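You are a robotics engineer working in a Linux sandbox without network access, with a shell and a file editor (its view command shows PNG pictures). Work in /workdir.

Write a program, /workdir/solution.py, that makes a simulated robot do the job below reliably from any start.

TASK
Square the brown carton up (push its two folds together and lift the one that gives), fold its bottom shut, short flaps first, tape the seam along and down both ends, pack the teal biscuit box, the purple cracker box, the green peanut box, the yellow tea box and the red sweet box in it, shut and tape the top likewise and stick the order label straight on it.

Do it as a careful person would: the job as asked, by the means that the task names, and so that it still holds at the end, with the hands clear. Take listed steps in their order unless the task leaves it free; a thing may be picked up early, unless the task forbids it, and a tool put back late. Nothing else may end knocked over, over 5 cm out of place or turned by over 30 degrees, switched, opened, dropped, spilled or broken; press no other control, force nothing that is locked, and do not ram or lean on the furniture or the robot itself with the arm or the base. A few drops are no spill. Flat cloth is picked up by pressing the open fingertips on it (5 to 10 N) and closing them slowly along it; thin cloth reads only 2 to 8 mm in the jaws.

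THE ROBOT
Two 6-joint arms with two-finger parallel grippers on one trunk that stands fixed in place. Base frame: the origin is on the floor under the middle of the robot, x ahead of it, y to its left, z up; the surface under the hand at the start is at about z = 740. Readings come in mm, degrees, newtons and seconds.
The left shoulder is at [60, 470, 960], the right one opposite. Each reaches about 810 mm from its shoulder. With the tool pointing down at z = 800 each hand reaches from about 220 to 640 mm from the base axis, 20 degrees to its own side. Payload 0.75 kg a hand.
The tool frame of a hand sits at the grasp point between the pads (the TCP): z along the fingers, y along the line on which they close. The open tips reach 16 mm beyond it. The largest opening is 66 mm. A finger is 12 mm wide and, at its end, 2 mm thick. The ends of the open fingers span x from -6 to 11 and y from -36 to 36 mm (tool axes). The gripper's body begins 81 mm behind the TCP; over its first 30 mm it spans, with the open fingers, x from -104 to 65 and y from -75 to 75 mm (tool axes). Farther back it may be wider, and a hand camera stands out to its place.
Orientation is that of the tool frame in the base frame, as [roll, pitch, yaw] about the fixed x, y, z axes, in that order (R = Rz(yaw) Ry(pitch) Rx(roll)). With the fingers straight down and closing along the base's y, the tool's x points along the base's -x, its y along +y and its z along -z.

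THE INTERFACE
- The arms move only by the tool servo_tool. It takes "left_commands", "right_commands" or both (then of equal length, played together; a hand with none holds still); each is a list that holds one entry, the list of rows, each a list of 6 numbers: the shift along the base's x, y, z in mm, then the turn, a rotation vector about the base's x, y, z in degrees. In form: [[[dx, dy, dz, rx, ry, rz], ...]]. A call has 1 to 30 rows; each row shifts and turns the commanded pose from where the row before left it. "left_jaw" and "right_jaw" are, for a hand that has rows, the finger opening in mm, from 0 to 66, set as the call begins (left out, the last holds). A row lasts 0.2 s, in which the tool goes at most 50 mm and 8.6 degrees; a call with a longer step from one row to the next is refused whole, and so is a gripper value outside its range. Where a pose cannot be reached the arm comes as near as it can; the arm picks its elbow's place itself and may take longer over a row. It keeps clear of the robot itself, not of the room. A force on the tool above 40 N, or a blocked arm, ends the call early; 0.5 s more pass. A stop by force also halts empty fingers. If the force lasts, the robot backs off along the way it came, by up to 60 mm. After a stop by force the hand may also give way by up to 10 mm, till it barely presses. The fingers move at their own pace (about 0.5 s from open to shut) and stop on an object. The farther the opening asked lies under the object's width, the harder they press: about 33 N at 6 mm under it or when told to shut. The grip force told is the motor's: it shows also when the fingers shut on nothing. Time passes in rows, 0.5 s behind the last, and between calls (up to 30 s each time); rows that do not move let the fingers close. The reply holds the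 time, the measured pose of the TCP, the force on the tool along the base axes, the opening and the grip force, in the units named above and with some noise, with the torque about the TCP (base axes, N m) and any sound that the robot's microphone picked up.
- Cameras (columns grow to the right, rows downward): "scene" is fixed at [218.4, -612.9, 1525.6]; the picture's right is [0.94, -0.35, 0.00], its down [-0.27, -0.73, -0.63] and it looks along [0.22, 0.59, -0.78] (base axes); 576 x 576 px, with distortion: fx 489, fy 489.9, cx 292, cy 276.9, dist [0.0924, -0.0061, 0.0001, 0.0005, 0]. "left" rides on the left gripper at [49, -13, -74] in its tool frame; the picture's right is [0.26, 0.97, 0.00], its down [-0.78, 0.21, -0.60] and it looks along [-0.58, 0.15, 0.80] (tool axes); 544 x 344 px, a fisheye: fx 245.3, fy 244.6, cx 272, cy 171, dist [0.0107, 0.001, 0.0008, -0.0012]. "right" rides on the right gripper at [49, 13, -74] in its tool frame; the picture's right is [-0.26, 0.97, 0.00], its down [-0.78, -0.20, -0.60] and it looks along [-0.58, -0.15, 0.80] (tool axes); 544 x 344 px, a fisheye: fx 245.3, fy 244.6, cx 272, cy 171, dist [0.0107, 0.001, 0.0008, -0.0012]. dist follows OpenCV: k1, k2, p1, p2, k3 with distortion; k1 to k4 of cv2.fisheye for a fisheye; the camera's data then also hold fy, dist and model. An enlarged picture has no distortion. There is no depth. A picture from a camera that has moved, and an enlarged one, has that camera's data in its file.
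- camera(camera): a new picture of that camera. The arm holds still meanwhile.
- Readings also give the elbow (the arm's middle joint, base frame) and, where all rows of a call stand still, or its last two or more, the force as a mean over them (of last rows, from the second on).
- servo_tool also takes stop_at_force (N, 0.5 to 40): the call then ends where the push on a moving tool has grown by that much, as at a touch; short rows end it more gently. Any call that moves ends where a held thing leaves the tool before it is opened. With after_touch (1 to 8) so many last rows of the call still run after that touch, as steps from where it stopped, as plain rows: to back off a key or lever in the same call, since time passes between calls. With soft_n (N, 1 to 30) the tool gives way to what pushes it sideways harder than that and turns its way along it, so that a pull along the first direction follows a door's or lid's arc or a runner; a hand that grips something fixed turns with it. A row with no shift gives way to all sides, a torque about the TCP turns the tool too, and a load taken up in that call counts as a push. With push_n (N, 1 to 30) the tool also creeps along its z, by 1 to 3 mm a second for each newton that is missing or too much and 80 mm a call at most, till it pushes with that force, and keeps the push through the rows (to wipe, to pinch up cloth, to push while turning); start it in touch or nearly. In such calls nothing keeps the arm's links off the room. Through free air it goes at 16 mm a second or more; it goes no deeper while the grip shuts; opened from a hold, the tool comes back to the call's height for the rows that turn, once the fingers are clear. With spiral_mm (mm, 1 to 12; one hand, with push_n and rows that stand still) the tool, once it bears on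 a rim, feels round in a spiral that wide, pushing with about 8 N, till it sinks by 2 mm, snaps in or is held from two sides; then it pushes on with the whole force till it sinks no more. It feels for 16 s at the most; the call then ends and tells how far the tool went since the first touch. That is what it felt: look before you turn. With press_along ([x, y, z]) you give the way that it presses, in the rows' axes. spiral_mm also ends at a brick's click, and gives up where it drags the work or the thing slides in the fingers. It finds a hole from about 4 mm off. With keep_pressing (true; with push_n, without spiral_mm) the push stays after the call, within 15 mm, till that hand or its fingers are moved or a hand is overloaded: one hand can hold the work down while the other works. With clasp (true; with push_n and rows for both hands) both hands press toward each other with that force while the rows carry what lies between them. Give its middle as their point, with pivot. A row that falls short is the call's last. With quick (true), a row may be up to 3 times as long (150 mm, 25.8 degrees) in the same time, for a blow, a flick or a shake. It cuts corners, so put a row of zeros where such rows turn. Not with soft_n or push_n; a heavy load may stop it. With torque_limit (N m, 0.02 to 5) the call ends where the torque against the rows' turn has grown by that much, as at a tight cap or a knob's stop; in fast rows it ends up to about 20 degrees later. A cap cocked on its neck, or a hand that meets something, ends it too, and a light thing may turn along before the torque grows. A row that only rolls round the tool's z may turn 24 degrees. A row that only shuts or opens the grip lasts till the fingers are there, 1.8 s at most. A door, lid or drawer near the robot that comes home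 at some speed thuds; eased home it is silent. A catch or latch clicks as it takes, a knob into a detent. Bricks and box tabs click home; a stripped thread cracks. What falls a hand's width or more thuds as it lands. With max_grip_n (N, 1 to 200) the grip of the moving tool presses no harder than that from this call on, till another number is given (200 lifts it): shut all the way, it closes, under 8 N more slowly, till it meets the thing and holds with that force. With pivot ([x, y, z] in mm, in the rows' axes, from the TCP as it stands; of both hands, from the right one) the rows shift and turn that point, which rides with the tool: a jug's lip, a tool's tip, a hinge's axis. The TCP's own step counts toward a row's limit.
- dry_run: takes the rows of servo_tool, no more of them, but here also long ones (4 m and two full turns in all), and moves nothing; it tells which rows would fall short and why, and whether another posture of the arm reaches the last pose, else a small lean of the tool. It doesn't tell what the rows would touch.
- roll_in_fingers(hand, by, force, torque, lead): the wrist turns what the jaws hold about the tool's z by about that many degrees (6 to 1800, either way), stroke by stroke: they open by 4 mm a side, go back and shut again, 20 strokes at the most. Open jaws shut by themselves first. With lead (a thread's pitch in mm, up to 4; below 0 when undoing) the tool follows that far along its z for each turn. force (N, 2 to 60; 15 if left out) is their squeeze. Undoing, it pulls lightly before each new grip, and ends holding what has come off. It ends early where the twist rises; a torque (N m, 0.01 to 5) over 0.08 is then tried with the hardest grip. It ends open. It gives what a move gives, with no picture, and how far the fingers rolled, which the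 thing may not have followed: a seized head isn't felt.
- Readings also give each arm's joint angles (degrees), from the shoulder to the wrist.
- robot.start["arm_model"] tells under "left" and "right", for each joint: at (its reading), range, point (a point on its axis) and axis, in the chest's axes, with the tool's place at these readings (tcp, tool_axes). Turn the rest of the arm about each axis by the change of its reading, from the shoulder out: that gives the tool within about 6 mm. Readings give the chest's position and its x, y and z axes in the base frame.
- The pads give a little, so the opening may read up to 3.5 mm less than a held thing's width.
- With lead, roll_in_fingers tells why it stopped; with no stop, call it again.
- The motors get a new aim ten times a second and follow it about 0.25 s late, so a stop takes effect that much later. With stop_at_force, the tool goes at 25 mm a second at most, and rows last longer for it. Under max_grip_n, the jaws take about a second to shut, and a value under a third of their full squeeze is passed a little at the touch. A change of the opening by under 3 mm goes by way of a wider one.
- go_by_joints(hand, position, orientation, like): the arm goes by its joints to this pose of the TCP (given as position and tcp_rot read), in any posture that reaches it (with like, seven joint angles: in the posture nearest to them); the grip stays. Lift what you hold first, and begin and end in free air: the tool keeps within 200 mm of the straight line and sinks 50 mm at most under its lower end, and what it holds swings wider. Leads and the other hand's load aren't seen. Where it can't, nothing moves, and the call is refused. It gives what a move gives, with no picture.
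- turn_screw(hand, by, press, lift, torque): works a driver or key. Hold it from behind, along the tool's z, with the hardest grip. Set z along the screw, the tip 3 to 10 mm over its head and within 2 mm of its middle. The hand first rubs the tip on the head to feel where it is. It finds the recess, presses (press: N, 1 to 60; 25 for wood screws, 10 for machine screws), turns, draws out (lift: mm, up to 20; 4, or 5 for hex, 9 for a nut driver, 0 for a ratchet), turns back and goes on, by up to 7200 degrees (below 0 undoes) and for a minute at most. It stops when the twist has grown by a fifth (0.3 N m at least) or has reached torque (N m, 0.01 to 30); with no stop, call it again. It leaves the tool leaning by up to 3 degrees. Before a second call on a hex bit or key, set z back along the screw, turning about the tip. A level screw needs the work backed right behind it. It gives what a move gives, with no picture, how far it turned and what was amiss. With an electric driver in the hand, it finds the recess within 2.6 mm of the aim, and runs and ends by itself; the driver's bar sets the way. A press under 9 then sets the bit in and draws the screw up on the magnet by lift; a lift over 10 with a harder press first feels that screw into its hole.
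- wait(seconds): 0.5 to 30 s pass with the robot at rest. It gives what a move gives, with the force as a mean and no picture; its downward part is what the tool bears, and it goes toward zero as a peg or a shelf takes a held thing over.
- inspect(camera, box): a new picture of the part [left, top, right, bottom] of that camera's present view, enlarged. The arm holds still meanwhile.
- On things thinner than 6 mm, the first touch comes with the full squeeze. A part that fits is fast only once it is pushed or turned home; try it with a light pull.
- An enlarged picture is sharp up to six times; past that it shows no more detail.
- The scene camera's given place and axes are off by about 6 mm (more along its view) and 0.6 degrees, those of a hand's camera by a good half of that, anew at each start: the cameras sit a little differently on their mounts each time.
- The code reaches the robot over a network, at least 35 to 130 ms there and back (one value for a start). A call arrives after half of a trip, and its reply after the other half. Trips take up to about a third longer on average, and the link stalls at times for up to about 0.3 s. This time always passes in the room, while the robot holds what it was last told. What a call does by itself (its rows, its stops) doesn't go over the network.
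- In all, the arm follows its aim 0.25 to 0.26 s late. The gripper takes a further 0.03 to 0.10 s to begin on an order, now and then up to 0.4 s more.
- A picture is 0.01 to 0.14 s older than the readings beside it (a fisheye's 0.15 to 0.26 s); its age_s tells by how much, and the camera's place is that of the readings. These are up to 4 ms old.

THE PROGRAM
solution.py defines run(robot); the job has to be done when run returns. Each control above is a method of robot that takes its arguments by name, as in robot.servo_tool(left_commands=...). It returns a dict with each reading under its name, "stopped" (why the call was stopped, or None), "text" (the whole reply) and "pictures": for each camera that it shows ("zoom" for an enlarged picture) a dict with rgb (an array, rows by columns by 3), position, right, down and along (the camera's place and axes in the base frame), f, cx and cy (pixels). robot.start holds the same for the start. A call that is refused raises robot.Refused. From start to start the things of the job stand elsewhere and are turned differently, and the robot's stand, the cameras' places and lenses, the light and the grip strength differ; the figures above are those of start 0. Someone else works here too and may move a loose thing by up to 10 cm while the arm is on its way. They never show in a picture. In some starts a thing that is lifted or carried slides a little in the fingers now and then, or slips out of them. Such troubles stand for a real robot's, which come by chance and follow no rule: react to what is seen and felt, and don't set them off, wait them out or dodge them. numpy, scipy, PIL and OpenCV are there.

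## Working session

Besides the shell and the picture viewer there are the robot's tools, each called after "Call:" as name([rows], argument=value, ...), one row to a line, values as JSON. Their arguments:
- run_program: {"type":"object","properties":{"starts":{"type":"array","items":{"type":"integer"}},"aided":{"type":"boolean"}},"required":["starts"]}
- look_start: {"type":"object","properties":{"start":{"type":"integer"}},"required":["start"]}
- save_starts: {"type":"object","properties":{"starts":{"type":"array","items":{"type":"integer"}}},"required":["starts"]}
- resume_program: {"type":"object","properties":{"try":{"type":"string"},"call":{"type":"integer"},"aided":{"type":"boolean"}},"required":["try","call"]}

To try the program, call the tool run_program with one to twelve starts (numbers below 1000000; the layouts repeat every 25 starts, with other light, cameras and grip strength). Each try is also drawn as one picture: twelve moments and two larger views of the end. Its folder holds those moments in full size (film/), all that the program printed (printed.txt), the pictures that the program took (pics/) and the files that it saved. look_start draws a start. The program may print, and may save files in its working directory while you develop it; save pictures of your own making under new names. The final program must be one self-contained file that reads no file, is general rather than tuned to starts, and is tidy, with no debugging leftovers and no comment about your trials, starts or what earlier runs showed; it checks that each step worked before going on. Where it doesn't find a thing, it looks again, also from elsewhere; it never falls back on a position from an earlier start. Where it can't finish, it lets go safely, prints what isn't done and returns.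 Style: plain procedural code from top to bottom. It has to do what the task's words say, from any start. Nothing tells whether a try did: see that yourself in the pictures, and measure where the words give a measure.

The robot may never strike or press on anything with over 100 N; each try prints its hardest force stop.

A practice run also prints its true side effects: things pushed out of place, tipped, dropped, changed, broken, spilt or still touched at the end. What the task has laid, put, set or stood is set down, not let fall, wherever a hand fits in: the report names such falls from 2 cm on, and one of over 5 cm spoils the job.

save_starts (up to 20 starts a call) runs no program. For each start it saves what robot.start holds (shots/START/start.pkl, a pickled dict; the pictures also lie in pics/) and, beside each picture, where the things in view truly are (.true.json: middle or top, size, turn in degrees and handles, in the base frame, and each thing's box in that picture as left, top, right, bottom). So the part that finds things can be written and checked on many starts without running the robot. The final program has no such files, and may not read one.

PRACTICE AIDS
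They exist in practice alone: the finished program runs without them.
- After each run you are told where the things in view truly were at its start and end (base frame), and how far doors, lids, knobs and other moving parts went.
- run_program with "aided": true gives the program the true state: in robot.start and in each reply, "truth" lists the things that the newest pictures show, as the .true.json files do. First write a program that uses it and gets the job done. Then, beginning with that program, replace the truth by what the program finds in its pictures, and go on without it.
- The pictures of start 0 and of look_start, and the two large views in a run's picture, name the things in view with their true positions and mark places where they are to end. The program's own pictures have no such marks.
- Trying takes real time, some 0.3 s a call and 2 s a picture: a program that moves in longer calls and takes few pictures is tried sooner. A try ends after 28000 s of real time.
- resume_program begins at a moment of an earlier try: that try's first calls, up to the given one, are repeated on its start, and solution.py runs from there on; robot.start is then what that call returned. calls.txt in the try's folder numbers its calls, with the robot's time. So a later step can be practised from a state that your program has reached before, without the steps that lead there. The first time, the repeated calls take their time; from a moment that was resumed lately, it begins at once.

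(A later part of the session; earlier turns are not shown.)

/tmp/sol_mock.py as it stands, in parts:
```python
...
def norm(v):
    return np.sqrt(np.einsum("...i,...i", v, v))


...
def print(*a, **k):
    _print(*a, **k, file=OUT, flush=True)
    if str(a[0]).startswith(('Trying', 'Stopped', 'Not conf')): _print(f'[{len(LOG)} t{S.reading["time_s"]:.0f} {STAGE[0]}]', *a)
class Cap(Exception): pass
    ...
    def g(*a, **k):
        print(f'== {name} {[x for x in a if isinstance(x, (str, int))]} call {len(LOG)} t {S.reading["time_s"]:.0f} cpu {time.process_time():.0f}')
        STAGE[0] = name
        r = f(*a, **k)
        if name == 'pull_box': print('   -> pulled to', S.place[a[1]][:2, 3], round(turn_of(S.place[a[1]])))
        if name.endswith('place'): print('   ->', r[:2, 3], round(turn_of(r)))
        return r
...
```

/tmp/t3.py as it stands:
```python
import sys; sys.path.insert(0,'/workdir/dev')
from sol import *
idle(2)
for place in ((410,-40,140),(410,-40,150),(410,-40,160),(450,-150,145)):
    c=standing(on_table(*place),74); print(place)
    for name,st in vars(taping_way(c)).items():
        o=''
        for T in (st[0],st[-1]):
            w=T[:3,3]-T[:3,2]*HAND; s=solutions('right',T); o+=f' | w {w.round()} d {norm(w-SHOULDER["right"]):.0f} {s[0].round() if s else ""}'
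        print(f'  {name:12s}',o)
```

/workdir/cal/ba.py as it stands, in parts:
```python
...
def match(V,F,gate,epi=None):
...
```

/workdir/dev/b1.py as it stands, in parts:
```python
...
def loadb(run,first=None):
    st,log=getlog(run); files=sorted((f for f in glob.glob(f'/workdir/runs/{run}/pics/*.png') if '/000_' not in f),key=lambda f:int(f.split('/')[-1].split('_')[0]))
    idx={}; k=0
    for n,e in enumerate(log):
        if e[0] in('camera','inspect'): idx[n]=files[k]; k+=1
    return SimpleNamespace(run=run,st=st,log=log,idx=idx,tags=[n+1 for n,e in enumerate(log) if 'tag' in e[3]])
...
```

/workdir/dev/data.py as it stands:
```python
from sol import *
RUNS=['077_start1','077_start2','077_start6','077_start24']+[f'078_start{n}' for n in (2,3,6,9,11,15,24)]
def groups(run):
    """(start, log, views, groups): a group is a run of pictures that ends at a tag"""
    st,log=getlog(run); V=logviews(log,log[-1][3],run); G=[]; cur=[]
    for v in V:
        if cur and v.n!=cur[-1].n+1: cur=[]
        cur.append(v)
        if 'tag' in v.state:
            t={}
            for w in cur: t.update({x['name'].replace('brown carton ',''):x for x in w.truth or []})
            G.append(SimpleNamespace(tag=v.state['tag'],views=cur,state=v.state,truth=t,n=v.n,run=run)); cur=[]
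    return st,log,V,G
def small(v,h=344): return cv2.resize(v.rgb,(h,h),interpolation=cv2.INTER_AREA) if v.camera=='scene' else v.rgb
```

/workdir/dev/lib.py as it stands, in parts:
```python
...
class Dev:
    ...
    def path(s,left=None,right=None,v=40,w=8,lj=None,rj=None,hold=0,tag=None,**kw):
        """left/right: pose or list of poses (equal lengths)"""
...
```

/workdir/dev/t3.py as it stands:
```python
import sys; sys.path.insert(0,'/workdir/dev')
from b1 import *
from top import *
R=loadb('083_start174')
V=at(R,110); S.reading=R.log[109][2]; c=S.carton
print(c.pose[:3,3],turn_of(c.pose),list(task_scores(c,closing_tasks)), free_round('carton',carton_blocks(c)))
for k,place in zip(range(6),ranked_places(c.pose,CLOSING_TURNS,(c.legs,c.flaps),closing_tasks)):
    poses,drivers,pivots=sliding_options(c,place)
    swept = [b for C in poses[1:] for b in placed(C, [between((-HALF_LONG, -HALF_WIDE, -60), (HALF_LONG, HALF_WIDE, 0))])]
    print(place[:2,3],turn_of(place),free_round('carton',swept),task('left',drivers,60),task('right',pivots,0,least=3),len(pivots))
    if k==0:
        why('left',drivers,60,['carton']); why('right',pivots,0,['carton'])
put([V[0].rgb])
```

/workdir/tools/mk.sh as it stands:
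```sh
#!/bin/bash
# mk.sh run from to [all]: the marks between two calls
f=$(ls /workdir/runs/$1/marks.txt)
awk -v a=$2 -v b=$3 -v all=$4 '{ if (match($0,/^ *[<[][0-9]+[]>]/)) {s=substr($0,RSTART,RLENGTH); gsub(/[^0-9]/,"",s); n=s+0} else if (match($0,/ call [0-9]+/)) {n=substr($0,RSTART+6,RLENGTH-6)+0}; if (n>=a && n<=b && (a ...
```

```bash
cd /workdir && cat src/15_room.py
```

```text
# ---------------------------------------------------------------- keeping clear of things

def block(T, size):
    return SimpleNamespace(pose=T, half=vec(*size) / 2)


def between(low, high):
    return block(pose((vec(*low) + high) / 2), vec(*high) - low)


def placed(T, blocks):
    return [block(T @ b.pose, 2 * b.half) for b in blocks]


def surface(blocks, step=17):
    """Points all over the blocks."""
    points = [np.zeros((0, 3))]
    for b in blocks:
        grid = np.array(list(itertools.product(*(np.linspace(-1, 1, math.ceil(2 * h / step) + 1) for h in b.half))))
        points.append(apply(b.pose, grid[(np.abs(grid) == 1).any(1)] * b.half))
    return np.vstack(points)


def furniture():
    poster = pose((810, 0, 850), frame((-0.87, 0, 0.49), (0, 1, 0)))
    return {"table": [between((255, -1500, TABLE - 100), (1000, 1500, TABLE))],
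            "bench": [between((-300, -900, 0), (172, 900, 832))],
            "poster": placed(poster, [between((-130, -1500, -100), (260, 1500, 0))])}


def hand_blocks(arm):
    """The gripper's body with both cameras and the wrist, in the tool frame."""
    return [between((-23, -75, -99), (19, 75, -75)), between((-40, -22, -135), (28, 22, -95)),
            block(pose((-90, 0, -116), ry(24)), (48, 50, 26)), between((-70, -12, -135), (-40, 12, -112)),
            block(pose((40, 13 * MIRROR[arm], -83)), (46, 22, 20)), between((-34, -34, -222), (34, 34, -135))]


@functools.cache
def hand_points(arm, jaw):
    fingers = [(x, side * (jaw / 2 + y), 16 - back) for back in range(0, 90, 8) for side in (-1, 1)
               for x in (-3 - min(0.38 * back, 26), 8 + min(0.27 * back, 18))
               for y in (0.07 * back, 2 + min(0.42 * back, 22))]
    return np.vstack([fingers, surface(hand_blocks(arm))])


def arm_blocks(arm, q, jaw, load=EMPTY):
    """The whole arm, in the base frame."""
    T, joints, axes = chain(arm, q)
    links = [block(pose((a + b) / 2, frame(b - a, axes[1])), (width, width, norm(b - a) + 40))
             for a, b, width in ((joints[1], joints[2], 90), (joints[2], joints[3], 60))]
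    fingers = [between((-6 - x, -jaw / 2 - y, z - 30), (10 + x, jaw / 2 + y, z))
               for x, y, z in ((6, 10, 16), (16, 20, -14), (20, 24, -44))]
    return links + placed(T, hand_blocks(arm) + fingers + load.blocks)


def stacked(blocks):
    poses = np.array([b.pose for b in blocks])
    return poses[:, :3, :3], np.einsum("bji,bj->bi", poses[:, :3, :3], poses[:, :3, 3]), np.array([b.half for b in blocks])


def obstacles(arm, ignore=()):
    other = ARMS[arm == "left"]
    room = {**S.room, other: arm_blocks(other, S.q[other], opening(other), S.load[other])}
    return stacked([b for name, blocks in room.items() if name not in ignore for b in blocks])


def distances(points, stack):
    """For each of the stacked blocks the distance of the nearest point; negative inside."""
    axes, centres, half = stack
    out = np.abs(points @ axes - centres[:, None]) - half[:, None]
    return (norm(np.maximum(out, 0)) + np.minimum(out.max(-1), 0)).min(1)


def free_round(name, blocks):
    """How far a thing would be from the others if it took up these blocks."""
    others = [b for thing, parts in S.room.items() if thing not in (name, "table") for b in parts]
    return distances(surface(blocks, 25), stacked(others)).min()


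def clearance(arm, q, stack, jaw, load=EMPTY):
    T, joints, _ = chain(arm, q)
    points = apply(T, np.vstack([hand_points(arm, round(jaw)), load.points]))
    near = distances(points[::12], stack) < 110
    hand = distances(points, [part[near] for part in stack]).min(initial=60)
    return min(hand, distances(np.linspace(joints[2], joints[3], 8), stack).min() - 32)


def follow(arm, q, way):
    """The joint angles along straight lines through the poses, or None where the arm cannot do that smoothly."""
    path = [q]
    for start, end in zip(way, way[1:]):
        step = difference(start, end)
        count = math.ceil(max(norm(step[:3]) / 25, norm(step[3:]) / 8, 1))
        for t in np.arange(1, count + 1) / count:
            path.append(nearest(arm, stepped(start, step * t), path[-1]))
            if path[-1] is None or np.abs(path[-1] - path[-2]).max() > 30:
                return None
    return path


def ease(path):
    """How far, in degrees, a path keeps from the joints' limits, the straight elbow and the straight wrist."""
    path = np.array(path)
    return min(margin(path), path[:, 2].min() - ELBOW_OFFSET - 12, 2 * np.abs(path[:, 4]).min() - 10)


def choose(arm, options, jaw, ignore=(), load=EMPTY, least=3):
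    """The best of several options, each with a way of poses and a cost; None if the arm can follow none of them.

    The option is given its first and last joint angles and a score.
    """
    stack, paths, best = obstacles(arm, ignore), [], None
    for option in options:
        for q in solutions(arm, option.way[0])[:option.wrists]:
            path = follow(arm, q, option.way) if ease([q]) > 4 else None
            if path and ease(path) > 4:
                paths.append((min(ease(path), 14) - 0.02 * (abs(q[3]) + abs(q[5]) / 2) - option.cost, path, option))
    for merit, path, option in sorted(paths, key=lambda entry: -entry[0]):
        if best and merit + 16 <= best.score:
            break
        room = 16
        for q in path[::-1]:
            room = min(room, clearance(arm, q, stack, jaw, load)) if room >= least else room
        if room >= least and (not best or merit + room > best.score):
            best = SimpleNamespace(**vars(option), first=path[0], last=path[-1], score=merit + room)
    return best


def option(way, cost=0.0, wrists=2, **more):
    return SimpleNamespace(way=way, cost=cost, wrists=wrists, **more)


def laden(way, cost=0.0, **more):
    """An option for a hand with a box or the gun in it, which cannot go through the straight wrist."""
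    return option(way, cost, 1, **more)


def route(arm, target, jaw, samples, berth):
    """Joint angles to go through on the way to the target: the shortest clear way over a few likely postures, if there is one."""
    stack, load, start = obstacles(arm), S.load[arm], S.q[arm]
    ends = [(forward(arm, q)[:3, 3], clearance(arm, q, stack, jaw, load)) for q in (start, target)]

    def clear(q, flips=False):
        T = forward(arm, q)
        wanted = min(berth, *(room - 3 + berth / 220 * norm(T[:3, 3] - at) for at, room in ends))
        if flips and abs(q[4]) < 16:  # go_by_joints wants more room
            wanted = berth + 12 if T[2, 3] > TABLE + 140 or not load.name else math.inf
        return seated(T, load) and clearance(arm, q, stack, jaw, load) > wanted

    nodes = [start, target]
    for q in (start, target):
        T = forward(arm, q)
        ways_out = [UP * 40, UP * 90, UP * 170, UP * 260, -T[:3, 2] * 50, UP * 80 - T[:3, 2] * 100]
        nodes += [nearest(arm, shifted(T, out), q) for out in ways_out]
    for _ in range(samples):
        share = np.clip(S.random.uniform(-0.15, 1.15), 0, 1)
        nodes.append(start + (target - start) * share + S.random.normal((0, -20, 0, 0, 0, 0), (22, 20, 22, 30, 30, 30)))
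    nodes = nodes[:2] + [q for q in nodes[2:] + [PARK] if q is not None and ease([q]) > 4 and q[2] < 152
                         and max(q[4] * np.sign((start[4], target[4]))) > 20 and clear(q)]
    nodes, tools = np.array(nodes), np.array([forward(arm, q)[:3, 3] for q in nodes])
    lengths = np.maximum(norm(tools - tools[:, None]), 3.5 * np.abs(nodes - nodes[:, None]).max(-1))
    costs, proven = lengths + 40 + 200 * (np.outer(nodes[:, 4], nodes[:, 4]) < 0), set()
    while (before := dijkstra(costs, indices=1, return_predecessors=True)[1])[0] >= 0:
        path = [0]
        while path[-1] != 1:
            path.append(before[path[-1]])
        for i, j in zip(path, path[1:]):
            steps = np.linspace(nodes[i], nodes[j], math.ceil(costs[i, j] / 18) + 1)[1:-1]
            if (i, j) not in proven and not all(clear(q, nodes[i, 4] * nodes[j, 4] < 0) for q in S.random.permutation(steps)):
                costs[i, j] = costs[j, i] = np.inf
                break
            proven.add((i, j))
        else:
            return [nodes[i] for i in path[1:]]
    return None


def run_way(arm, path, jaw=None, **options):
    """Like go, for a way on which nothing should stop the hand."""
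    reason = go(arm, path, jaw, **options)
    if reason:
        raise Trouble(f"the {arm} arm was stopped: {reason}")


def run_regardless(arm, path, jaw=None, **options):
    """Like run_way, where it does no harm if the work slips out of the fingers on the way."""
    for _ in range(3):
        reason, path = go(arm, path, jaw, **options), path[-1] if isinstance(path, list) else path
        if not reason:
            return
        if "left the tool" not in reason:
            break
    raise Trouble(f"the {arm} arm was stopped: {reason}")


def both(left, right, **options):
    reason = move(left, right, **options)
    if reason:
        raise Trouble(f"the arms were stopped: {reason}")


def travel(arm, target, jaw=None, speed=38):
    """Takes the arm through free air to these joint angles. Through the straight wrist it has to go by its joints."""
    routes = (route(arm, target, max(opening(arm), jaw or 0), *effort) for effort in ((70, 26), (150, 26), (250, 18), (350, 10)))
    way, postures = [S.q[arm]], next(filter(None, routes), None)
    if not postures:
        raise Trouble(f"the {arm} arm finds no clear way")
    for q in postures:
        last = way[-1]
        if last[4] * q[4] < 0:
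            shares = sorted(np.clip((vec(-14, 14) - last[4]) / (q[4] - last[4]), 0, 1))
            before, after = (last + (q - last) * share for share in shares)
            run_way(arm, way[1:] + [before], jaw, speed=speed, turn=speed / 5)
            by_joints(arm, servo_pose(arm, after, np.zeros(3), 0, 0), after)
            way = [after]
        way.append(q)
    run_way(arm, way[1:], jaw, speed=speed, turn=speed / 5)


def first_hit(eye, directions, blocks):
    """How far rays from the eye go till they meet one of the blocks."""
    reach, directions = np.full(directions.shape[:-1], 1e4, np.float32), np.float32(directions)
    for b in blocks:
        enter, leave = 0, reach
        for axis, half in zip(np.float32(b.pose[:3, :3].T), np.float32(b.half)):
            slope = 1 / (directions @ axis + 1e-9)
            middle, spread = np.float32((b.pose[:3, 3] - eye) @ axis) * slope, half * np.abs(slope)
            enter, leave = np.maximum(enter, middle - spread), np.minimum(leave, middle + spread)
        reach = np.where(enter < leave, enter, reach)
    return reach


def hidden(eye, points, blocks, short=4):
    """Which of the points one of the blocks hides from the eye."""
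    return first_hit(eye, unit(points - eye), blocks) < norm(points - eye) - short


def choose_parking(eye, middle):
    """Each arm is to fold up where it hides least of the table round this y from the fixed camera."""
    work = np.array(list(itertools.product(range(270, 660, 40), middle + np.arange(-420, 341, 40), (760, 930))), float)
    postures = [PARK + (turn, 0, 0, 0, 0, 0) for turn in (0, 20, -20, 40, -40, 55, -60, 70, 85)]
    S.parking = {arm: min(postures, key=lambda q: hidden(eye, work, arm_blocks(arm, q, 66)).sum() + abs(q[0] - PARK[0]) / 10)
                 for arm in ARMS}


def parked(arm):
    return np.abs(S.q[arm] - S.parking[arm]).max() < 1


def park(*arms):
    for arm in arms:
        if not parked(arm):
            travel(arm, S.parking[arm])


def back_off(arm):
    """The hand stops pressing, lets go of what it does not carry, and gets clear of what it touches."""
    if S.load[arm].name in (None, "carton"):
        S.load[arm] = EMPTY
        go(arm, S.q[arm], min(66, opening(arm) + 26), hold=2, max_grip_n=200)
    here, stack = where(arm), obstacles(arm)
    ways = [[here, shifted(here, UP * up - here[:3, 2] * back)] for up, back in ((55, 10), (35, 40), (0, 55), (20, 0))]
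    paths = [path for way in ways if (path := follow(arm, S.q[arm], way)) and margin(path) > 0]
    rooms = [sum(min(clearance(arm, path[k], stack, opening(arm), S.load[arm]), 15) for k in (1, -1)) for path in paths]
    go(arm, paths[np.argmax(rooms)] if paths else S.q[arm], speed=12)


def approach(arm, options, jaw, what, ignore=(), least=3):
    """Takes the arm to the beginning of the best option and returns that."""
    best = choose(arm, options, jaw, ignore, S.load[arm], least)
    if not best:
        raise Trouble(f"the {arm} hand cannot get at {what}")
    travel(arm, best.first, None if S.load[arm].name else jaw)
    return best


def load_of(name, blocks, weight, centre, contact=FINGERTIP, seat=0):
    """What a hand carries, in its tool frame. With seat (1 or -1) its weight has to turn it that way round y."""
    return SimpleNamespace(name=name, blocks=blocks, points=surface(blocks, 22), weight=weight, centre=centre, contact=contact, seat=seat)


def take_up(arm, load, held):
    """The hand carries a thing from the table, with the tool in this pose in the thing's frame."""
    S.load[arm], S.held = load, held
    S.room.pop(load.name, None)
    S.mislaid.discard(load.name)


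def seated(T, load):
    return load.seat * np.cross(T[:3, :3] @ load.centre, -UP * load.weight) @ T[:3, 1] > -90
```

```bash
cd /workdir && cat >> dev/b1.py <<'E'
def reading_at(R,n):
    return next(e[2] for e in R.log[:n][::-1] if 'left_gripper_width' in e[2])
E
sed -i 's/S.reading=R.log\[109\]\[2\]/S.reading=reading_at(R,110)/; s/put(\[V\[0\].rgb\])/put([V[0].rgb,top(),at(R,93)[0].rgb],2)/' dev/t3.py; timeout 300 python3 dev/t3.py; grep -n "def standing_options" -B32 -A45 src/40_square.py
```

```text
[457.8 -10.1 740. ] 144.3859170087596 [-inf, np.float64(27.639448165948693), np.float64(28.77876190934915), np.float64(19.707310497882148), np.float64(26.227122683412595), np.float64(26.453984992732956), -inf, -inf, 5, np.float64(34.18257360739057), 5, np.float64(33.66593650483448)] -1.7030482811355228
[395. -90.] 148.0 26.912689574068697 28.000803809125046 -inf 17
    0: ease 34 q [ 59  19  92 -40  22  55]..[ 74  31 111 -37  37  70] 
    1: ease 25 q [ 60  18  97 -69  17  86]..[ 76  30 116 -57  34  88] 
    2: ease 31 q [  62   19  102 -108   21  109]..[ 78  30 121 -78  34 126] 
    3: ease 40 q [ 63  21 106  47 -41 -49]..[ 80  32 126  81 -33 -28] 
    1: ease -4 q [  14   54   20   68   84 -124]..[ 20  77  70  71  88 -97] 
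    0: ease -8 q [15 50 16 60 80  0]..[21 76 70 61 88 28] 
    4: ease -5 q [13 54 20 68 84 55]..[20 78 70 71 88 83] gun -11
    2: no path; reachable nyyyyyyy
    3: no path; reachable nyyyyyyy
    5: no path; reachable nnnnyyyy
[ 395. -110.] 142.0 22.545465644437055 28.000803809125046 -inf 17
[ 395. -110.] 148.0 24.766527549881673 28.000803809125046 -inf 17
[ 395. -130.] 142.0 21.292316006795833 28.000803809125046 -inf 17
[ 395. -130.] 148.0 21.946433840380067 28.000803809125046 -inf 17
[ 395. -150.] 136.0 19.56861317841871 28.000803809125046 -inf 17
200-            S.fold_height -= 1.4
201-            raise Trouble("a fingertip slid over the fold")
202-        if flat and angle == 24 and finger_distance() > closed - 4:
203-            S.fold_height += 1
204-            both(pressing(left[2], -line * 4 - UP * 5), pressing(right[2], line * 5), speed=12)
205-            raise Trouble("the carton lifted without opening")
206-    square, *past, back1, back2, back3, away = right[2 + len(angles):]
207-    run_way("right", pressing(square, across * 3 - UP * 14), speed=8, hold=1)
208-    mark("pressed")
209-    run_way("left", left[-1], speed=20)
210-    S.room["carton"] = placed(tube.pose, [between((-132, -114 - best.give, 0), (132, 120 - best.give, 157))])
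211-    park("left")
212-    for T in past:
213-        run_way("right", pressing(T, across - UP * 10), speed=10, turn=3)
214-        mark("past")
215-    call("wait", seconds=8)
216-    run_way("right", [back1, back2, back3, away], speed=12)
217-    mark("squared")
218-    note_carton(lying(tube.pose @ pose((0, LANDING_GAP - best.give, 0)), 90))
219-
220-
221-# ---------------------------------------------------------------- standing it bottom up
222-
223-HALF_TUBE = HEIGHT / 2 + LEGS
224-TUBE = 2 * vec(HALF_TUBE, HALF_LONG, HALF_WIDE)
225-
226-
227-def flap_grasp(oblique, pitch):
228-    """The fingers above and below the upper bottom flap, relative to the tube's middle."""
229-    return about((-108, 0, 76.75), ry(pitch)) @ pose((-108, -15, 76.75), frame((cos(oblique), sin(oblique), 0), (0, 0, -1)))
230-
231-
232:def standing_options(tube, place):
233-    """Lifted, the tube comes into line with the fingers. It may land leaning, to rock upright between the loosened fingers."""
234-    def held_at(angle, share, above, pull):
235-        K = stepped(tube.pose, difference(tube.pose, place @ pose(R=rz(-90))) * share) @ pose((-HALF_WIDE * share, 0, above))
236-        K = K @ pose(R=ry(angle)) @ pose((-HALF_TUBE * share, 0, HALF_WIDE))
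237-        return shifted(K, (-pull * sin(180 * share), 0, HALF_TUBE * (1 - share) * sin(angle)))
238-
239-    options = []
240-    for oblique, pitch, pull, lean in itertools.product((0, 20, 35), (15, 25), (0, 40), (0, 9, 18)):
241-        grasp, inline = tube.pose @ pose(UP * HALF_WIDE) @ flap_grasp(oblique, pitch), flap_grasp(oblique, -3)
242-        swing = [held_at((90 - lean) * t, t, above, pull) @ flap_grasp(oblique, np.interp(t, (0, 0.45), (pitch, -3)))
243-                 for t, above in ((0, 22), (0.22, 24), (0.45, 24), (0.67, 24), (0.84, 24), (1, 18), (1, 0))]
244-        upright = pose((held_at(90, 1, 0, 0) @ inline)[:3, 3], swing[-1][:3, :3])
245-        room = free_round("carton", [block(T @ inverse(inline), TUBE) for T in swing[2:]])
246-        if room > 3:
247-            cost = abs(oblique - 20) / 8 + (pitch - 15) / 3 + pull / 20 + lean / 4 + max(0, 20 - room)
248-            options.append(option([grasp @ pose((0, 0, -60)), grasp, *swing, upright, upright @ pose((0, 0, -62))], cost, to_tool=inverse(inline)))
249-    return options
250-
251-
252-def stand_up(place):
253-    best = close_in("right", "carton", standing_options(S.carton, place), 50, "the bottom flap")
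254-    _, grasp, *swing, down, upright, away = best.way
255-    S.rivals = [S.carton, changed(S.carton, angle=50), standing(place, LEGS)]
256-    settle("right", within=3)
257-    run_way("right", grasp, speed=18)
258-    run_way("right", grasp, 0, hold=3)
259-    mark("pinched")
260-    S.load["right"] = load_of("carton", [block(best.to_tool, TUBE)], 1.5, best.to_tool[:3, 3])
261-    run_way("right", swing, speed=13, turn=5)
262-    settle("right", within=3)
263-    mark("swung")
264-    run_way("right", down, speed=6, hold=1)
265-    mark("down")
266-    S.load["right"] = EMPTY
267-    run_way("right", [down, down, upright], 26, speed=7)
268-    run_way("right", upright, 54, hold=1)
269-    mark("upright")
270-    run_way("right", away, speed=15)
271-    note_carton(S.rivals.pop())
```

View /workdir/view/m.png

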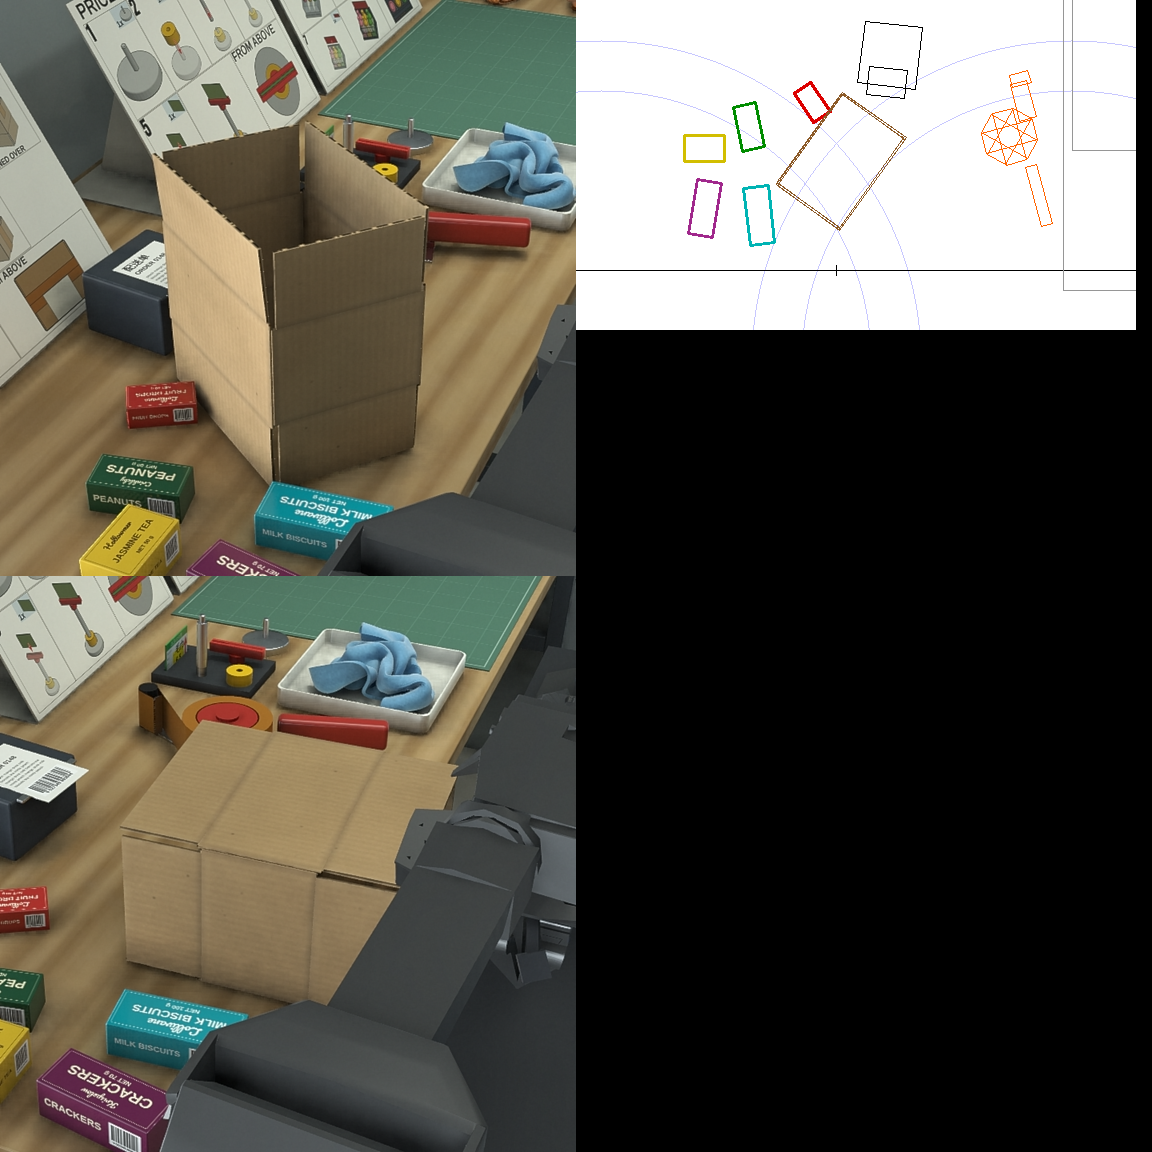

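```bash
cd /workdir && cat > dev/t4.py <<'E'
import sys; sys.path.insert(0,'/workdir/dev')
from b1 import *
R=loadb(sys.argv[1])
for n in range(int(sys.argv[2]),int(sys.argv[3])+1):
    e=R.log[n-1]; r=e[2]; t=r.get('truth') or []
    arm=sys.argv[4] if len(sys.argv)>4 else 'right'
    print(n,e[0],r.get('time_s'),r.get(arm+'_position'),r.get(arm+'_contact_force'),r.get(arm+'_gripper_width'),r.get('stopped'),[ (x['name'][-14:],x['centre']) for x in t if len(sys.argv)>5 and sys.argv[5] in x['name']][:2])
E
timeout 100 python3 dev/t4.py 083_start174 93 104 right carton
```

```text
Traceback (most recent call last):
  File "/workdir/dev/t4.py", line 7, in <module>
    print(n,e[0],r.get('time_s'),r.get(arm+'_position'),r.get(arm+'_contact_force'),r.get(arm+'_gripper_width'),r.get('stopped'),[ (x['name'][-14:],x['centre']) for x in t if len(sys.argv)>5 and sys.argv[5] in x['name']][:2])
                                                                                                                                                    ~^^^^^^^^^^
KeyError: 'centre'
```

```bash
cd /workdir && sed -i "s/x\['centre'\]/x.get('centre')/" dev/t4.py; timeout 100 python3 dev/t4.py 083_start174 93 104 right carton | cut -c1-260; cat runs/083_start174/printed.txt | head -30; ls runs/083_start174 runs/083_start174/film
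```

```text
93 camera None None None None None [('brown carton', [311.0, -54.0, 742.0]), (' carton inside', None)]
94 servo_tool 201.9 [158.0, -79.9, 921.1] [0.6, -4.6, 2.0] 49.9 None [('brown carton', [311.0, -54.0, 742.0]), (' carton inside', None)]
95 servo_tool 203.4 [211.8, -78.1, 895.7] [-0.8, 1.6, 3.1] 49.9 None [('brown carton', [311.0, -54.0, 742.0]), (' carton inside', None)]
96 servo_tool 205.0 [212.2, -72.6, 906.2] [-0.6, -2.1, 13.3] 7.8 None [('brown carton', [311.0, -54.0, 742.0]), (' carton inside', None)]
97 servo_tool 211.0 [400.3, -105.3, 1037.8] [-6.4, -6.9, -0.9] 2.5 None [('brown carton', [327.0, -148.0, 862.0]), (' carton inside', None)]
98 servo_tool 211.8 [401.4, -107.1, 1032.9] [-6.2, -5.8, -1.3] 2.5 None [('brown carton', [333.0, -153.0, 855.0]), (' carton inside', None)]
99 servo_tool 213.4 [404.1, -105.5, 1020.9] [5.7, 6.2, 14.6] 2.8 None [('brown carton', [344.0, -158.0, 846.0]), (' carton inside', None)]
100 servo_tool 217.0 [443.5, -40.1, 977.2] [-9.8, -9.7, -3.2] 25.7 None [('brown carton', [365.0, -127.0, 865.0]), (' carton inside', None)]
101 servo_tool 218.6 [444.0, -40.3, 977.1] [5.0, 5.8, 2.3] 53.6 None [('brown carton', [369.0, -121.0, 867.0]), (' carton inside', None)]
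102 servo_tool 220.2 [431.1, -57.9, 1033.0] [2.2, 2.7, -4.9] 53.6 None [('brown carton', [368.0, -123.0, 867.0]), (' carton inside', None)]
103 servo_tool 224.6 [238.6, -454.1, 1023.8] [3.2, 0.7, 3.2] 53.6 None [('brown carton', [402.0, -71.0, 871.0]), (' carton inside', None)]
104 inspect None None None None None [('brown carton', [402.0, -71.0, 871.0]), (' carton inside', None)]
[110 t238 best_place] Trying again: there is no good place for the carton.
[123 t266 best_place] Trying again: there is no good place for the carton.
[136 t292 best_place] Trying again: there is no good place for the carton.
[149 t317 best_place] Trying again: there is no good place for the carton.
[162 t342 best_place] Trying again: there is no good place for the carton.
[175 t367 best_place] Trying again: there is no good place for the carton.
[188 t394 best_place] Trying again: there is no good place for the carton.
[201 t420 best_place] Trying again: there is no good place for the carton.
[214 t447 best_place] Stopped: there is no good place for the carton. Not done: shutting and taping its bottom, turning it over, packing the boxes, shutting and taping its top, labelling it.
end 470.0 cpu 253 in recover
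runs/083_start174:
calls.txt
film
film.png
log2.pkl
marks.txt
pics
printed.txt
solution.py

runs/083_start174/film:
00_0s.png
01_18s.png
02_39s.png
03_93s.png
04_112s.png
05_132s.png
06_166s.png
07_199s.png
08_238s.png
09_337s.png
10_415s.png
11_470s.png
```

```bash
cd /workdir && python3 - <<'E'
import re,glob,numpy as np
for f in sorted(glob.glob('runs/0[78][0-9]_start1[0-9][0-9]/marks.txt')):
    L=open(f).read().split('\n')
    for i,l in enumerate(L):
        if l.startswith('== stand_up'):
            blk=L[i:i+12]; g=lambda t:next((np.array(re.search(r'R \[([^\]]*)\]',x).group(1).split(),float) for x in blk if re.match(r'\[\d+\] '+t,x)),None)
            d,u=g('down'),g('upright')
            if d is None or u is None: continue
            k=next(j for j,x in enumerate(blk) if 'upright' in x); sp=next((x for x in blk[k:] if '> carton' in x),'')
            m=re.search(r'\[ *([-\d.]+) +([-\d.]+)\] h(\d+) legs.*moved (\S+) err (\S+)',sp)
            print(f[5:17],'shift',round(np.linalg.norm((u-d)[:2])),round((u-d)[2]),L[i-1].strip()[:30],m and m.groups())
E
```

```text
079_start100 shift 81 -38 -> [ 415. -110.] 142 ('431.', '-94.', '141', '16,16,-1', '-2,-4,-0.6')
079_start101 shift 1 -4 -> [ 415. -230.] 136 ('417.', '-220.', '135', '2,10,-1', '-3,-0,-1.2')
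079_start102 shift 82 -39 -> [415. -90.] 142 ('429.', '-72.', '141', '14,18,-1', '6,-4,-0.9')
079_start106 shift 41 -23 -> [ 415. -130.] 142 ('419.', '-120.', '140', '4,10,-2', '-0,-0,-0.9')
079_start108 shift 82 -38 -> [ 395. -110.] 142 ('402.', '-95.', '140', '7,15,-2', '2,-2,-0.1')
079_start109 shift 79 -40 -> [395. -50.] 148 ('422.', '-44.', '147', '27,6,-1', '6,-2,-1.0')
079_start111 shift 1 -6 -> [ 375. -170.] 130 ('391.', '-175.', '129', '16,-5,-1', '7,6,0.3')
079_start118 shift 38 -23 -> [ 415. -130.] 136 ('441.', '-107.', '135', '26,23,-1', '-5,-0,-0.8')
079_start119 shift 38 -23 -> [ 415. -130.] 148 ('423.', '-113.', '147', '8,17,-1', '-2,-1,-0.6')
079_start123 shift 44 -21 -> [ 415. -130.] 136 ('428.', '-113.', '136', '13,17,-0', '-5,3,0.6')
080_start104 shift 80 -36 -> [395. -50.] 148 ('406.', '-32.', '147', '11,18,-1', '1,3,0.3')
080_start105 shift 79 -39 -> [415. -90.] 148 None
080_start107 shift 80 -41 -> [415. -90.] 142 ('437.', '-74.', '140', '22,16,-2', '1,3,-0.1')
080_start110 shift 79 -40 -> [395. -90.] 148 ('408.', '-73.', '147', '13,17,-1', '7,0,1.0')
081_start129 shift 79 -38 -> [395. -50.] 148 ('405.', '-41.', '148', '10,9,0', '3,-8,1.0')
081_start130 shift 80 -40 -> [395. -70.] 148 ('405.', '-44.', '147', '10,26,-1', '7,-3,2.7')
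081_start132 shift 80 -40 -> [415. -90.] 142 None
081_start137 shift 37 -27 -> [ 415. -130.] 136 ('441.', '-115.', '135', '26,15,-1', '-3,8,0.8')
081_start138 shift 1 -8 -> [ 415. -190.] 142 ('425.', '-182.', '143', '10,8,1', '3,-5,-0.1')
081_start139 shift 81 -38 -> [ 415. -110.] 148 ('426.', '-96.', '147', '11,14,-1', '13,3,-0.4')
081_start141 shift 40 -25 -> [ 395. -130.] 148 ('404.', '-101.', '146', '9,29,-2', '3,-4,1.3')
081_start142 shift 35 -23 -> [ 415. -130.] 142 ('425.', '-114.', '142', '10,16,-0', '4,3,0.7')
081_start145 shift 80 -38 -> [415. -90.] 142 ('424.', '-70.', '140', '9,20,-2', '-3,4,-0.5')
081_start146 shift 82 -37 -> [395. -90.] 148 ('404.', '-73.', '146', '9,17,-2', '-1,-5,-0.8')
081_start147 shift 82 -38 -> [395. -50.] 148 ('413.', '-40.', '147', '18,10,-1', '4,-4,-0.4')
081_start149 shift 81 -42 -> [395. -70.] 148 ('395.', '-70.', '148', '0,0,0', '-3,-21,2.1')
083_start155 shift 38 -27 -> [ 395. -130.] 142 ('394.', '-130.', '141', '-1,0,-1', '-0,2,-1.3')
083_start161 shift 6 -6 -> [ 375. -170.] 136 ('386.', '-166.', '133', '11,4,-3', '7,6,-1.6')
083_start163 shift 2 -5 -> [ 415. -190.] 142 ('422.', '-188.', '142', '7,2,-0', '-3,-4,-0.3')
083_start164 shift 39 -27 -> [ 395. -150.] 148 ('403.', '-134.', '147', '8,16,-1', '10,2,0.3')
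083_start165 shift 36 -23 -> [ 395. -150.] 142 ('406.', '-133.', '141', '11,17,-1', '-5,2,0.4')
083_start166 shift 38 -24 -> [ 395. -130.] 148 ('406.', '-106.', '148', '10,24,-0', '1,-1,0.5')
083_start167 shift 37 -23 -> [ 415. -130.] 142 ('418.', '-118.', '140', '3,12,-2', '3,1,-0.9')
083_start168 shift 40 -27 -> [ 415. -130.] 142 ('429.', '-113.', '140', '14,17,-2', '-6,-1,-0.6')
083_start170 shift 79 -43 -> [ 415. -110.] 142 ('417.', '-94.', '141', '2,16,-1', '-4,2,-0.4')
083_start171 shift 37 -24 -> [ 375. -110.] 148 ('378.', '-95.', '143', '4,15,-5', '-8,1,-2.2')
083_start172 shift 80 -39 -> [375. -70.] 148 ('390.', '-59.', '147', '15,11,-1', '1,-6,-0.7')
083_start174 shift 76 -44 -> [395. -90.] 148 ('459.', '-15.', '144', '64,75,-4', '11,-4,0.9')
```

```bash
cd /workdir && tools/mk.sh 083_start161 470 530 all | cut -c1-200 | head -70; cat src/80_pack.py
```

```text
  <471> carton sr ok [126, 126, 126] 0.56/0.7 0.93/0.6 [ 378. -226.] h147 legs 0 [0, 0, 0, 0] moved 0,0,0 err 5,2,0.2 TRUE h147 legs 0 [0, 0, 1, 0] 0.7s
[474] in |R [-30 -44 103] e[ 0  0 -1] r1 F[-5 -9 -5] w46
[475] down |R [-29 -44  58] e[ 1  0 -1] r0 F[-2 -1  4] w46
[476] released |R [-28 -45  57] e[ 2 -1 -2] r1 F[1 0 3] w59
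     area scene purple 662
  <480> carton sr ok [130, 130, 130] 0.55/0.7 0.95/0.7 [ 378. -226.] h147 legs 0 [0, 0, 0, 0] moved 0,0,0 err 5,2,0.2 TRUE h147 legs 0 [0, 0, 1, 0] 0.7s
== pick_box ['left', 'teal'] call 480 t 893 cpu 148
  <485> teal sl ok [156] 0.60/1.2 0.78/1.0 0.06/1.0 [583.  72.] h-37 moved 1,0,7 err 4,0,2.6 0.3s
[489] gripped |L [  18 -364   39] e[-7  1 17] r2 F[15 -2 18] w66
Trying again: the fingers missed the teal box.
== recover [] call 489 t 906 cpu 149
  <495> teal s ok [123, 63, 16] 0.83/0.6 0.76/0.6 0.04/0.6 [588.  70.] h-40 moved 5,-2,-2 err 4,2,0.2 0.4s
== pick_box ['left', 'teal'] call 495 t 915 cpu 149
  <499> teal sl ok [119] 0.47/1.1 0.78/1.0 0.08/1.0 [587.  68.] h-49 moved -2,-3,-9 err 3,-0,-8.5 0.3s
[504] gripped |L [ -20 -360   40] e[-5  0 18] r2 F[13 -1 16] w66
Trying again: the fingers missed the teal box.
== recover [] call 504 t 927 cpu 150
  <510> teal s ok [122, 69, 18] 0.82/0.6 0.78/0.6 0.04/0.6 [593.  67.] h-40 moved 6,-1,9 err 4,2,-0.8 0.4s
== pick_box ['left', 'teal'] call 510 t 936 cpu 150
  <514> teal sl ok [120] 0.48/1.0 0.80/1.0 0.07/1.0 [592.  64.] h-49 moved -1,-3,-9 err 3,-1,-9.5 0.3s
[518] gripped |L [ -31 -358   40] e[-10   3  18] r2 F[11 -1 13] w66
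Trying again: the fingers missed the teal box.
== recover [] call 518 t 946 cpu 151
  <524> teal s ok [117, 65, 17] 0.83/0.6 0.79/0.5 0.03/0.5 [599.  61.] h-39 moved 7,-4,10 err 4,2,0.0 0.5s
== pick_box ['left', 'teal'] call 524 t 956 cpu 151
  <528> teal sl ok [120] 0.50/1.0 0.81/0.9 0.06/0.9 [597.  58.] h-48 moved -2,-3,-9 err 2,-1,-8.7 0.3s


# ---------------------------------------------------------------- packing

GRIP_DEPTH, GRIP_INSET, PACK_TILT, ROOMY = 10, 15, 26, 26
UNDERSIDE = vec(12.3, 0, 0)


def box_grasp(name, turn, along, tilt, roll=0, depth=GRIP_DEPTH):
    """The tool pose in a box's frame."""
    return pose(R=rz(turn)) @ tip(vec(along, 0, S.sizes[name][2] / 2 - depth), aim(0, tilt, roll))


def from_above(T, cost=0.0, **more):
    return laden([shifted(T, UP * 55 - T[:3, 2] * 15), T], cost, **more)


def packing_grasps(name, T):
    grasps = [(box_grasp(name, turn, S.sizes[name][0] / 2 - GRIP_INSET, tilt), tilt) for turn in (0, 180) for tilt in (14, 20, 26)]
    return [from_above(T @ grasp, (tilt - 14) / 3, grasp=grasp) for grasp, tilt in grasps]


def jaw_for(name):
    return min(66, S.sizes[name][1] + 20)


def holds_box(arm, name):
    return -5 < opening(arm) - S.sizes[name][1] < 3


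def pick_box(arm, name, options):
    """Grips the box in the best of these ways and lifts it."""
    park(ARMS[arm == "left"])
    best = close_in(arm, name, options, jaw_for(name))
    above, T = best.way
    S.mislaid.add(name)
    run_way(arm, shifted(T, UP * 20))
    settle(arm)
    run_way(arm, T, speed=10)
    if (where(arm) - T)[2, 3] < 5:
        settle(arm)
        run_way(arm, goal(arm), 0, hold=3)
    mark("gripped")
    if not holds_box(arm, name):
        raise Trouble(f"the fingers missed the {name} box")
    to_tool = inverse(best.grasp)
    take_up(arm, load_of(name, [block(to_tool, S.sizes[name])], 1, to_tool[:3, 3]), best.grasp)
    run_way(arm, above, speed=18)
    mark("lifted")
    if not holds_box(arm, name):
        raise Trouble(f"the {name} box slipped in the fingers")


def put_box(arm, name, places):
    best = approach(arm, places, opening(arm), f"a place for the {name} box", least=-2)
    T = best.way[1]
    run_way(arm, shifted(T, UP * 12))
    settle(arm)
    run_regardless(arm, shifted(T, -UP), speed=8, hold=1)
    S.load[arm] = EMPTY
    note_place(name, T @ inverse(S.held))
    run_way(arm, goal(arm), jaw_for(name), hold=2)
    run_way(arm, best.way[0], speed=20)


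def packer_for(name, T, packers, least):
    """The arm that can grip a box lying so in the way that packing needs, if there is one."""
    ranked = [(best.score, arm) for arm in packers if (best := choose(arm, packing_grasps(name, T), jaw_for(name), [name, *ARMS], least=5))]
    return max(ranked)[1] if ranked and max(ranked)[0] > least else None


def handy_places(name, carrier, packers):
    """Places on the table from which the box can be packed, the likeliest first."""
    places = []
    for arm, x, y, swing in itertools.product(packers, range(345, 630, 35), range(-330, 340, 35), (0, -25, 25)):
        reach = [norm((x, y) - SHOULDER[a][:2]) for a in (arm, carrier)]
        T = on_table(x, y, heading((x, y) - SHOULDER[arm][:2]) + swing, S.sizes[name][2] / 2)
        if max(reach) < 690 and y < S.leftmost and (room := free_round(name, [block(T, S.sizes[name])])) > 20:
            places.append((sum(max(0, r - 540) for r in reach) + abs(swing) - 2 * min(room, 50), T))
    return (T for _, T in sorted(places, key=lambda place: place[0]) if packer_for(name, T, packers, 16))


def any_grasps(name, T):
    grasps = [(box_grasp(name, turn, along * S.sizes[name][0], tilt, roll, 14), tilt / 15 + abs(along) * 4)
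              for turn in (0, 180) for along in (0, -0.3) for tilt in (0, 18, 34, 48) for roll in (0, 180)]
    return [from_above(T @ grasp, cost, grasp=grasp) for grasp, cost in grasps]


def on_end(name):
    return S.sizes[name][2] > S.sizes[name][0]


def carrying(name, packers):
    """The move that lays the box in a handy place, if a hand can grip it where it is."""
    ranked = [(best.score, arm, best) for arm in ARMS for grasp in any_grasps(name, S.place[name])
              if (best := choose(arm, [grasp], jaw_for(name), [name, *ARMS], least=5))]
    places = {arm: list(itertools.islice(handy_places(name, arm, packers), 80)) for arm in {entry[1] for entry in ranked}}
    sink, tips = ((S.sizes[name][2] - S.sizes[name][0]) / 2, (-90, 90)) if on_end(name) else (0, (0,))
    layings = [pose(-UP * sink, rz(turn) @ ry(over)) for turn in (0, 180) for over in tips]
    for _, arm, grasp in sorted(ranked, key=lambda entry: -entry[0]):
        ends = [from_above(T @ laying @ grasp.grasp, k / 5) for k, T in enumerate(places[arm]) for laying in layings]
        if end := choose(arm, ends, jaw_for(name), [name, *ARMS], least=8):
            return functools.partial(carry_box, arm, name, laden(grasp.way, grasp=grasp.grasp), laden(end.way))
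    return None


def carry_box(arm, name, grasp, end):
    pick_box(arm, name, [grasp])
    put_box(arm, name, [end])
    if on_end(name):
        S.sizes[name] = BOXES[name]
        note_place(name, on_table(*S.place[name][:2, 3], heading(S.place[name][:3, 2]), BOXES[name][2] / 2))


def can_grip(name):
    return any(choose(arm, any_grasps(name, S.place[name]), jaw_for(name), [name, *ARMS], least=5) for arm in ARMS)


@functools.cache
def within_reach(name, x, y, turn):
    """Whether a hand could grip the box there if nothing else were on the table."""
    grasps, things = any_grasps(name, on_table(x, y, turn, S.sizes[name][2] / 2)), [*BOXES, "carton", *ARMS]
    return any(choose(arm, grasps, jaw_for(name), things, least=5) for arm in ARMS)


def pulling_options(arm, name, berth):
    """The fingers' undersides bear on a far edge of the box's top and pull it to where it can be gripped, or at least nearer.

    It is to end this far from the other things.
    """
    T, size = S.place[name], S.sizes[name]
    outwards, options = heading(T[:3, 3] - SHOULDER[arm]), []
    for side, slant, distance in itertools.product(range(4), (0, -18, 18, -35, 35), (45, 80, 120)):
        edge = T @ pose(R=rz(90 * side)) @ pose((size[side % 2] / 2, 0, size[2] / 2))
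        pull = rz(turn_of(edge) + slant)[:, 0] * -distance
        x, y, _ = T[:3, 3] + pull
        before, after = (norm(at - SHOULDER[arm][:2]) for at in (T[:2, 3], (x, y)))
        if abs(wrap(turn_of(edge) - outwards)) > 75 or before > 780 or after < 330 or x < 310 or y > max(S.leftmost - 6, T[1, 3] + 2):
            continue
        room = free_round(name, [block(shifted(T, pull), size)])
        if room < berth or free_round(name, [block(shifted(T, pull * t), size) for t in (0.25, 0.5, 0.75)]) < 5:
            continue
        if not ((handy := within_reach(name, round(x / 8) * 8, round(y / 8) * 8, round(turn_of(T) / 4) * 4)) or after < before - 35):
            continue
        cost = max(after - 540, 0) / 4 - min(room, 35) / 2 + distance / 20 + abs(slant) / 8 - 30 * handy
        for along, swing, tilt in itertools.product((0, -0.28, 0.28), (0, -20, 20), (38, 46, 54, 62, 69)):
            press = tip(apply(edge, (0, along * size[1 - side % 2], 0)), aim(outwards + swing, tilt), UNDERSIDE)
            askew, end = abs(wrap(turn_of(edge) - outwards - swing)), shifted(press, pull)
            if askew < 60:
                way = [shifted(press, UP * 40), press, end, shifted(end, UP * 50)]
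                options.append(option(way, cost + askew / 10 + abs(along) * 12 + max(0, tilt - 50) / 2, arm=arm))
    return options


def pulling(name, berth):
    """The move that pulls the box nearer, if a hand can do that."""
    pulls = [best for arm in ARMS if (best := choose(arm, pulling_options(arm, name, berth), 4, [name, *ARMS]))]
    return functools.partial(pull_box, best_of(pulls).arm, name, best_of(pulls).way) if pulls else None


def pull_box(arm, name, way):
    park(ARMS[arm == "left"])
    _, press, end, away = close_in(arm, name, [option(way)], 4).way
    pull = (end - press)[:3, 3]
    S.mislaid.add(name)
    run_way(arm, shifted(press, UP * 14))
    settle(arm)
    run_way(arm, [press, pressing(press, -UP * 5)], speed=6, hold=1)
    mark("pressed")
    run_way(arm, pressing(end, unit(pull) * 2 - UP * 5), speed=10, hold=1)
    mark("dragged")
    run_way(arm, [end, away], speed=15)
    note_place(name, shifted(S.place[name], pull))
    find(name)


def next_move(packers):
    """Packs the next box or else makes one easier to get at, if that can be done. The smallest box is kept for the top."""
    names = [name for name in BOXES if name not in S.packed]
    for group, berth in ((names[:-1], ROOMY), (names[-1:], ROOMY), (names, 8)) if packers else ():
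        for name in group:
            if not on_end(name) and (arm := packer_for(name, S.place[name], packers, 10)):
                return functools.partial(pack_box, arm, name)
        awkward = [name for name in group if on_end(name) or not packer_for(name, S.place[name], ARMS, 10)]
        moves = itertools.chain((carrying(name, packers) for name in group if berth == ROOMY),
                                (carrying(name, ARMS) for name in awkward if berth == ROOMY), (pulling(name, berth) for name in awkward))
        if found := next(filter(None, moves), None):
            return found
    return None


def in_carton(carton, u, z):
    """The hand leans across the carton, so that its two cameras pass the long flaps."""
    return carton.pose @ tip(vec(u, -44, z), ry(-u / 5) @ aim(-90, PACK_TILT))


def packers_of(carton, least=-math.inf):
    way = [in_carton(carton, *place) for place in ((0, 262), (-37, 102), (-37, 57), (37, 57), (37, 102))]
    return [arm for arm in ARMS if task(arm, [laden(way)], 50) > least]


def slot(widths):
    """For the last of the boxes with these widths: where along the carton it is lowered, how far it pushes and where it stays.

    The hand fits only into the middle, so each box is lowered there and pushes the one before it aside. The fifth goes on top.
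    """
    first, second, third = (widths + [0, 0])[:3]
    right, left = max(-37, first + second / 2 - 108.5), min(37, 108.5 - second - third / 2)
    gaps = [(right - second / 2 + face) / 2 for face in (34 - second / 2, left - 1 - third / 2)]
    return ((-30,) * 3, (29, right, 34), (gaps[0], left, left - 1), (gaps[1],) * 3, (0,) * 3)[len(widths) - 1]


def lies_in_carton(name, views):
    inside = S.carton.pose @ pose(UP * 55)
    return any(colour_area(view, name, inside, (HALF_LONG - 8, HALF_WIDE - 8)) > 500 for view in views)


def pack_box(arm, name):
    pick_box(arm, name, packing_grasps(name, S.place[name]))
    lowered, pushed, stays = slot([S.sizes[box][1] for box in S.packed + [name]])
    floor = 8 + (max(S.sizes[box][2] for box in S.packed[2:]) if len(S.packed) == 4 else 0)
    height = max(57, floor + 2 - apply(in_carton(standing(np.eye(4), 0), 0, 0), S.load[arm].points)[:, 2].min())
    way = [in_carton(S.carton, u, z) for u, z in ((0, 262), (lowered, height + 45), (lowered, height))]
    _, inside, down = close_in(arm, "carton", [laden(way)], opening(arm), least=-2).way
    settle(arm, within=4)
    run_way(arm, inside, speed=20)
    settle(arm)
    mark("in")
    run_regardless(arm, down, speed=8)
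    mark("down")
    if pushed != lowered:
        run_regardless(arm, in_carton(S.carton, pushed, height), speed=8, hold=1)
        mark("pushed")
        run_regardless(arm, in_carton(S.carton, stays, height), speed=12)
    run_way(arm, goal(arm), S.sizes[name][1] + 11, hold=2)
    S.load[arm] = EMPTY
    S.packed.append(name)
    mark("released")
    run_way(arm, [in_carton(S.carton, stays, height + 45), in_carton(S.carton, 0, 235)], speed=25)
    views = views_near("carton")
    if not (lies_in_carton(name, views) or lies_in_carton(name, peer(middle_of("carton"), UP))):
        S.doubts.append(f"the {name} box was not seen in the carton")
    spot("carton", views)
```

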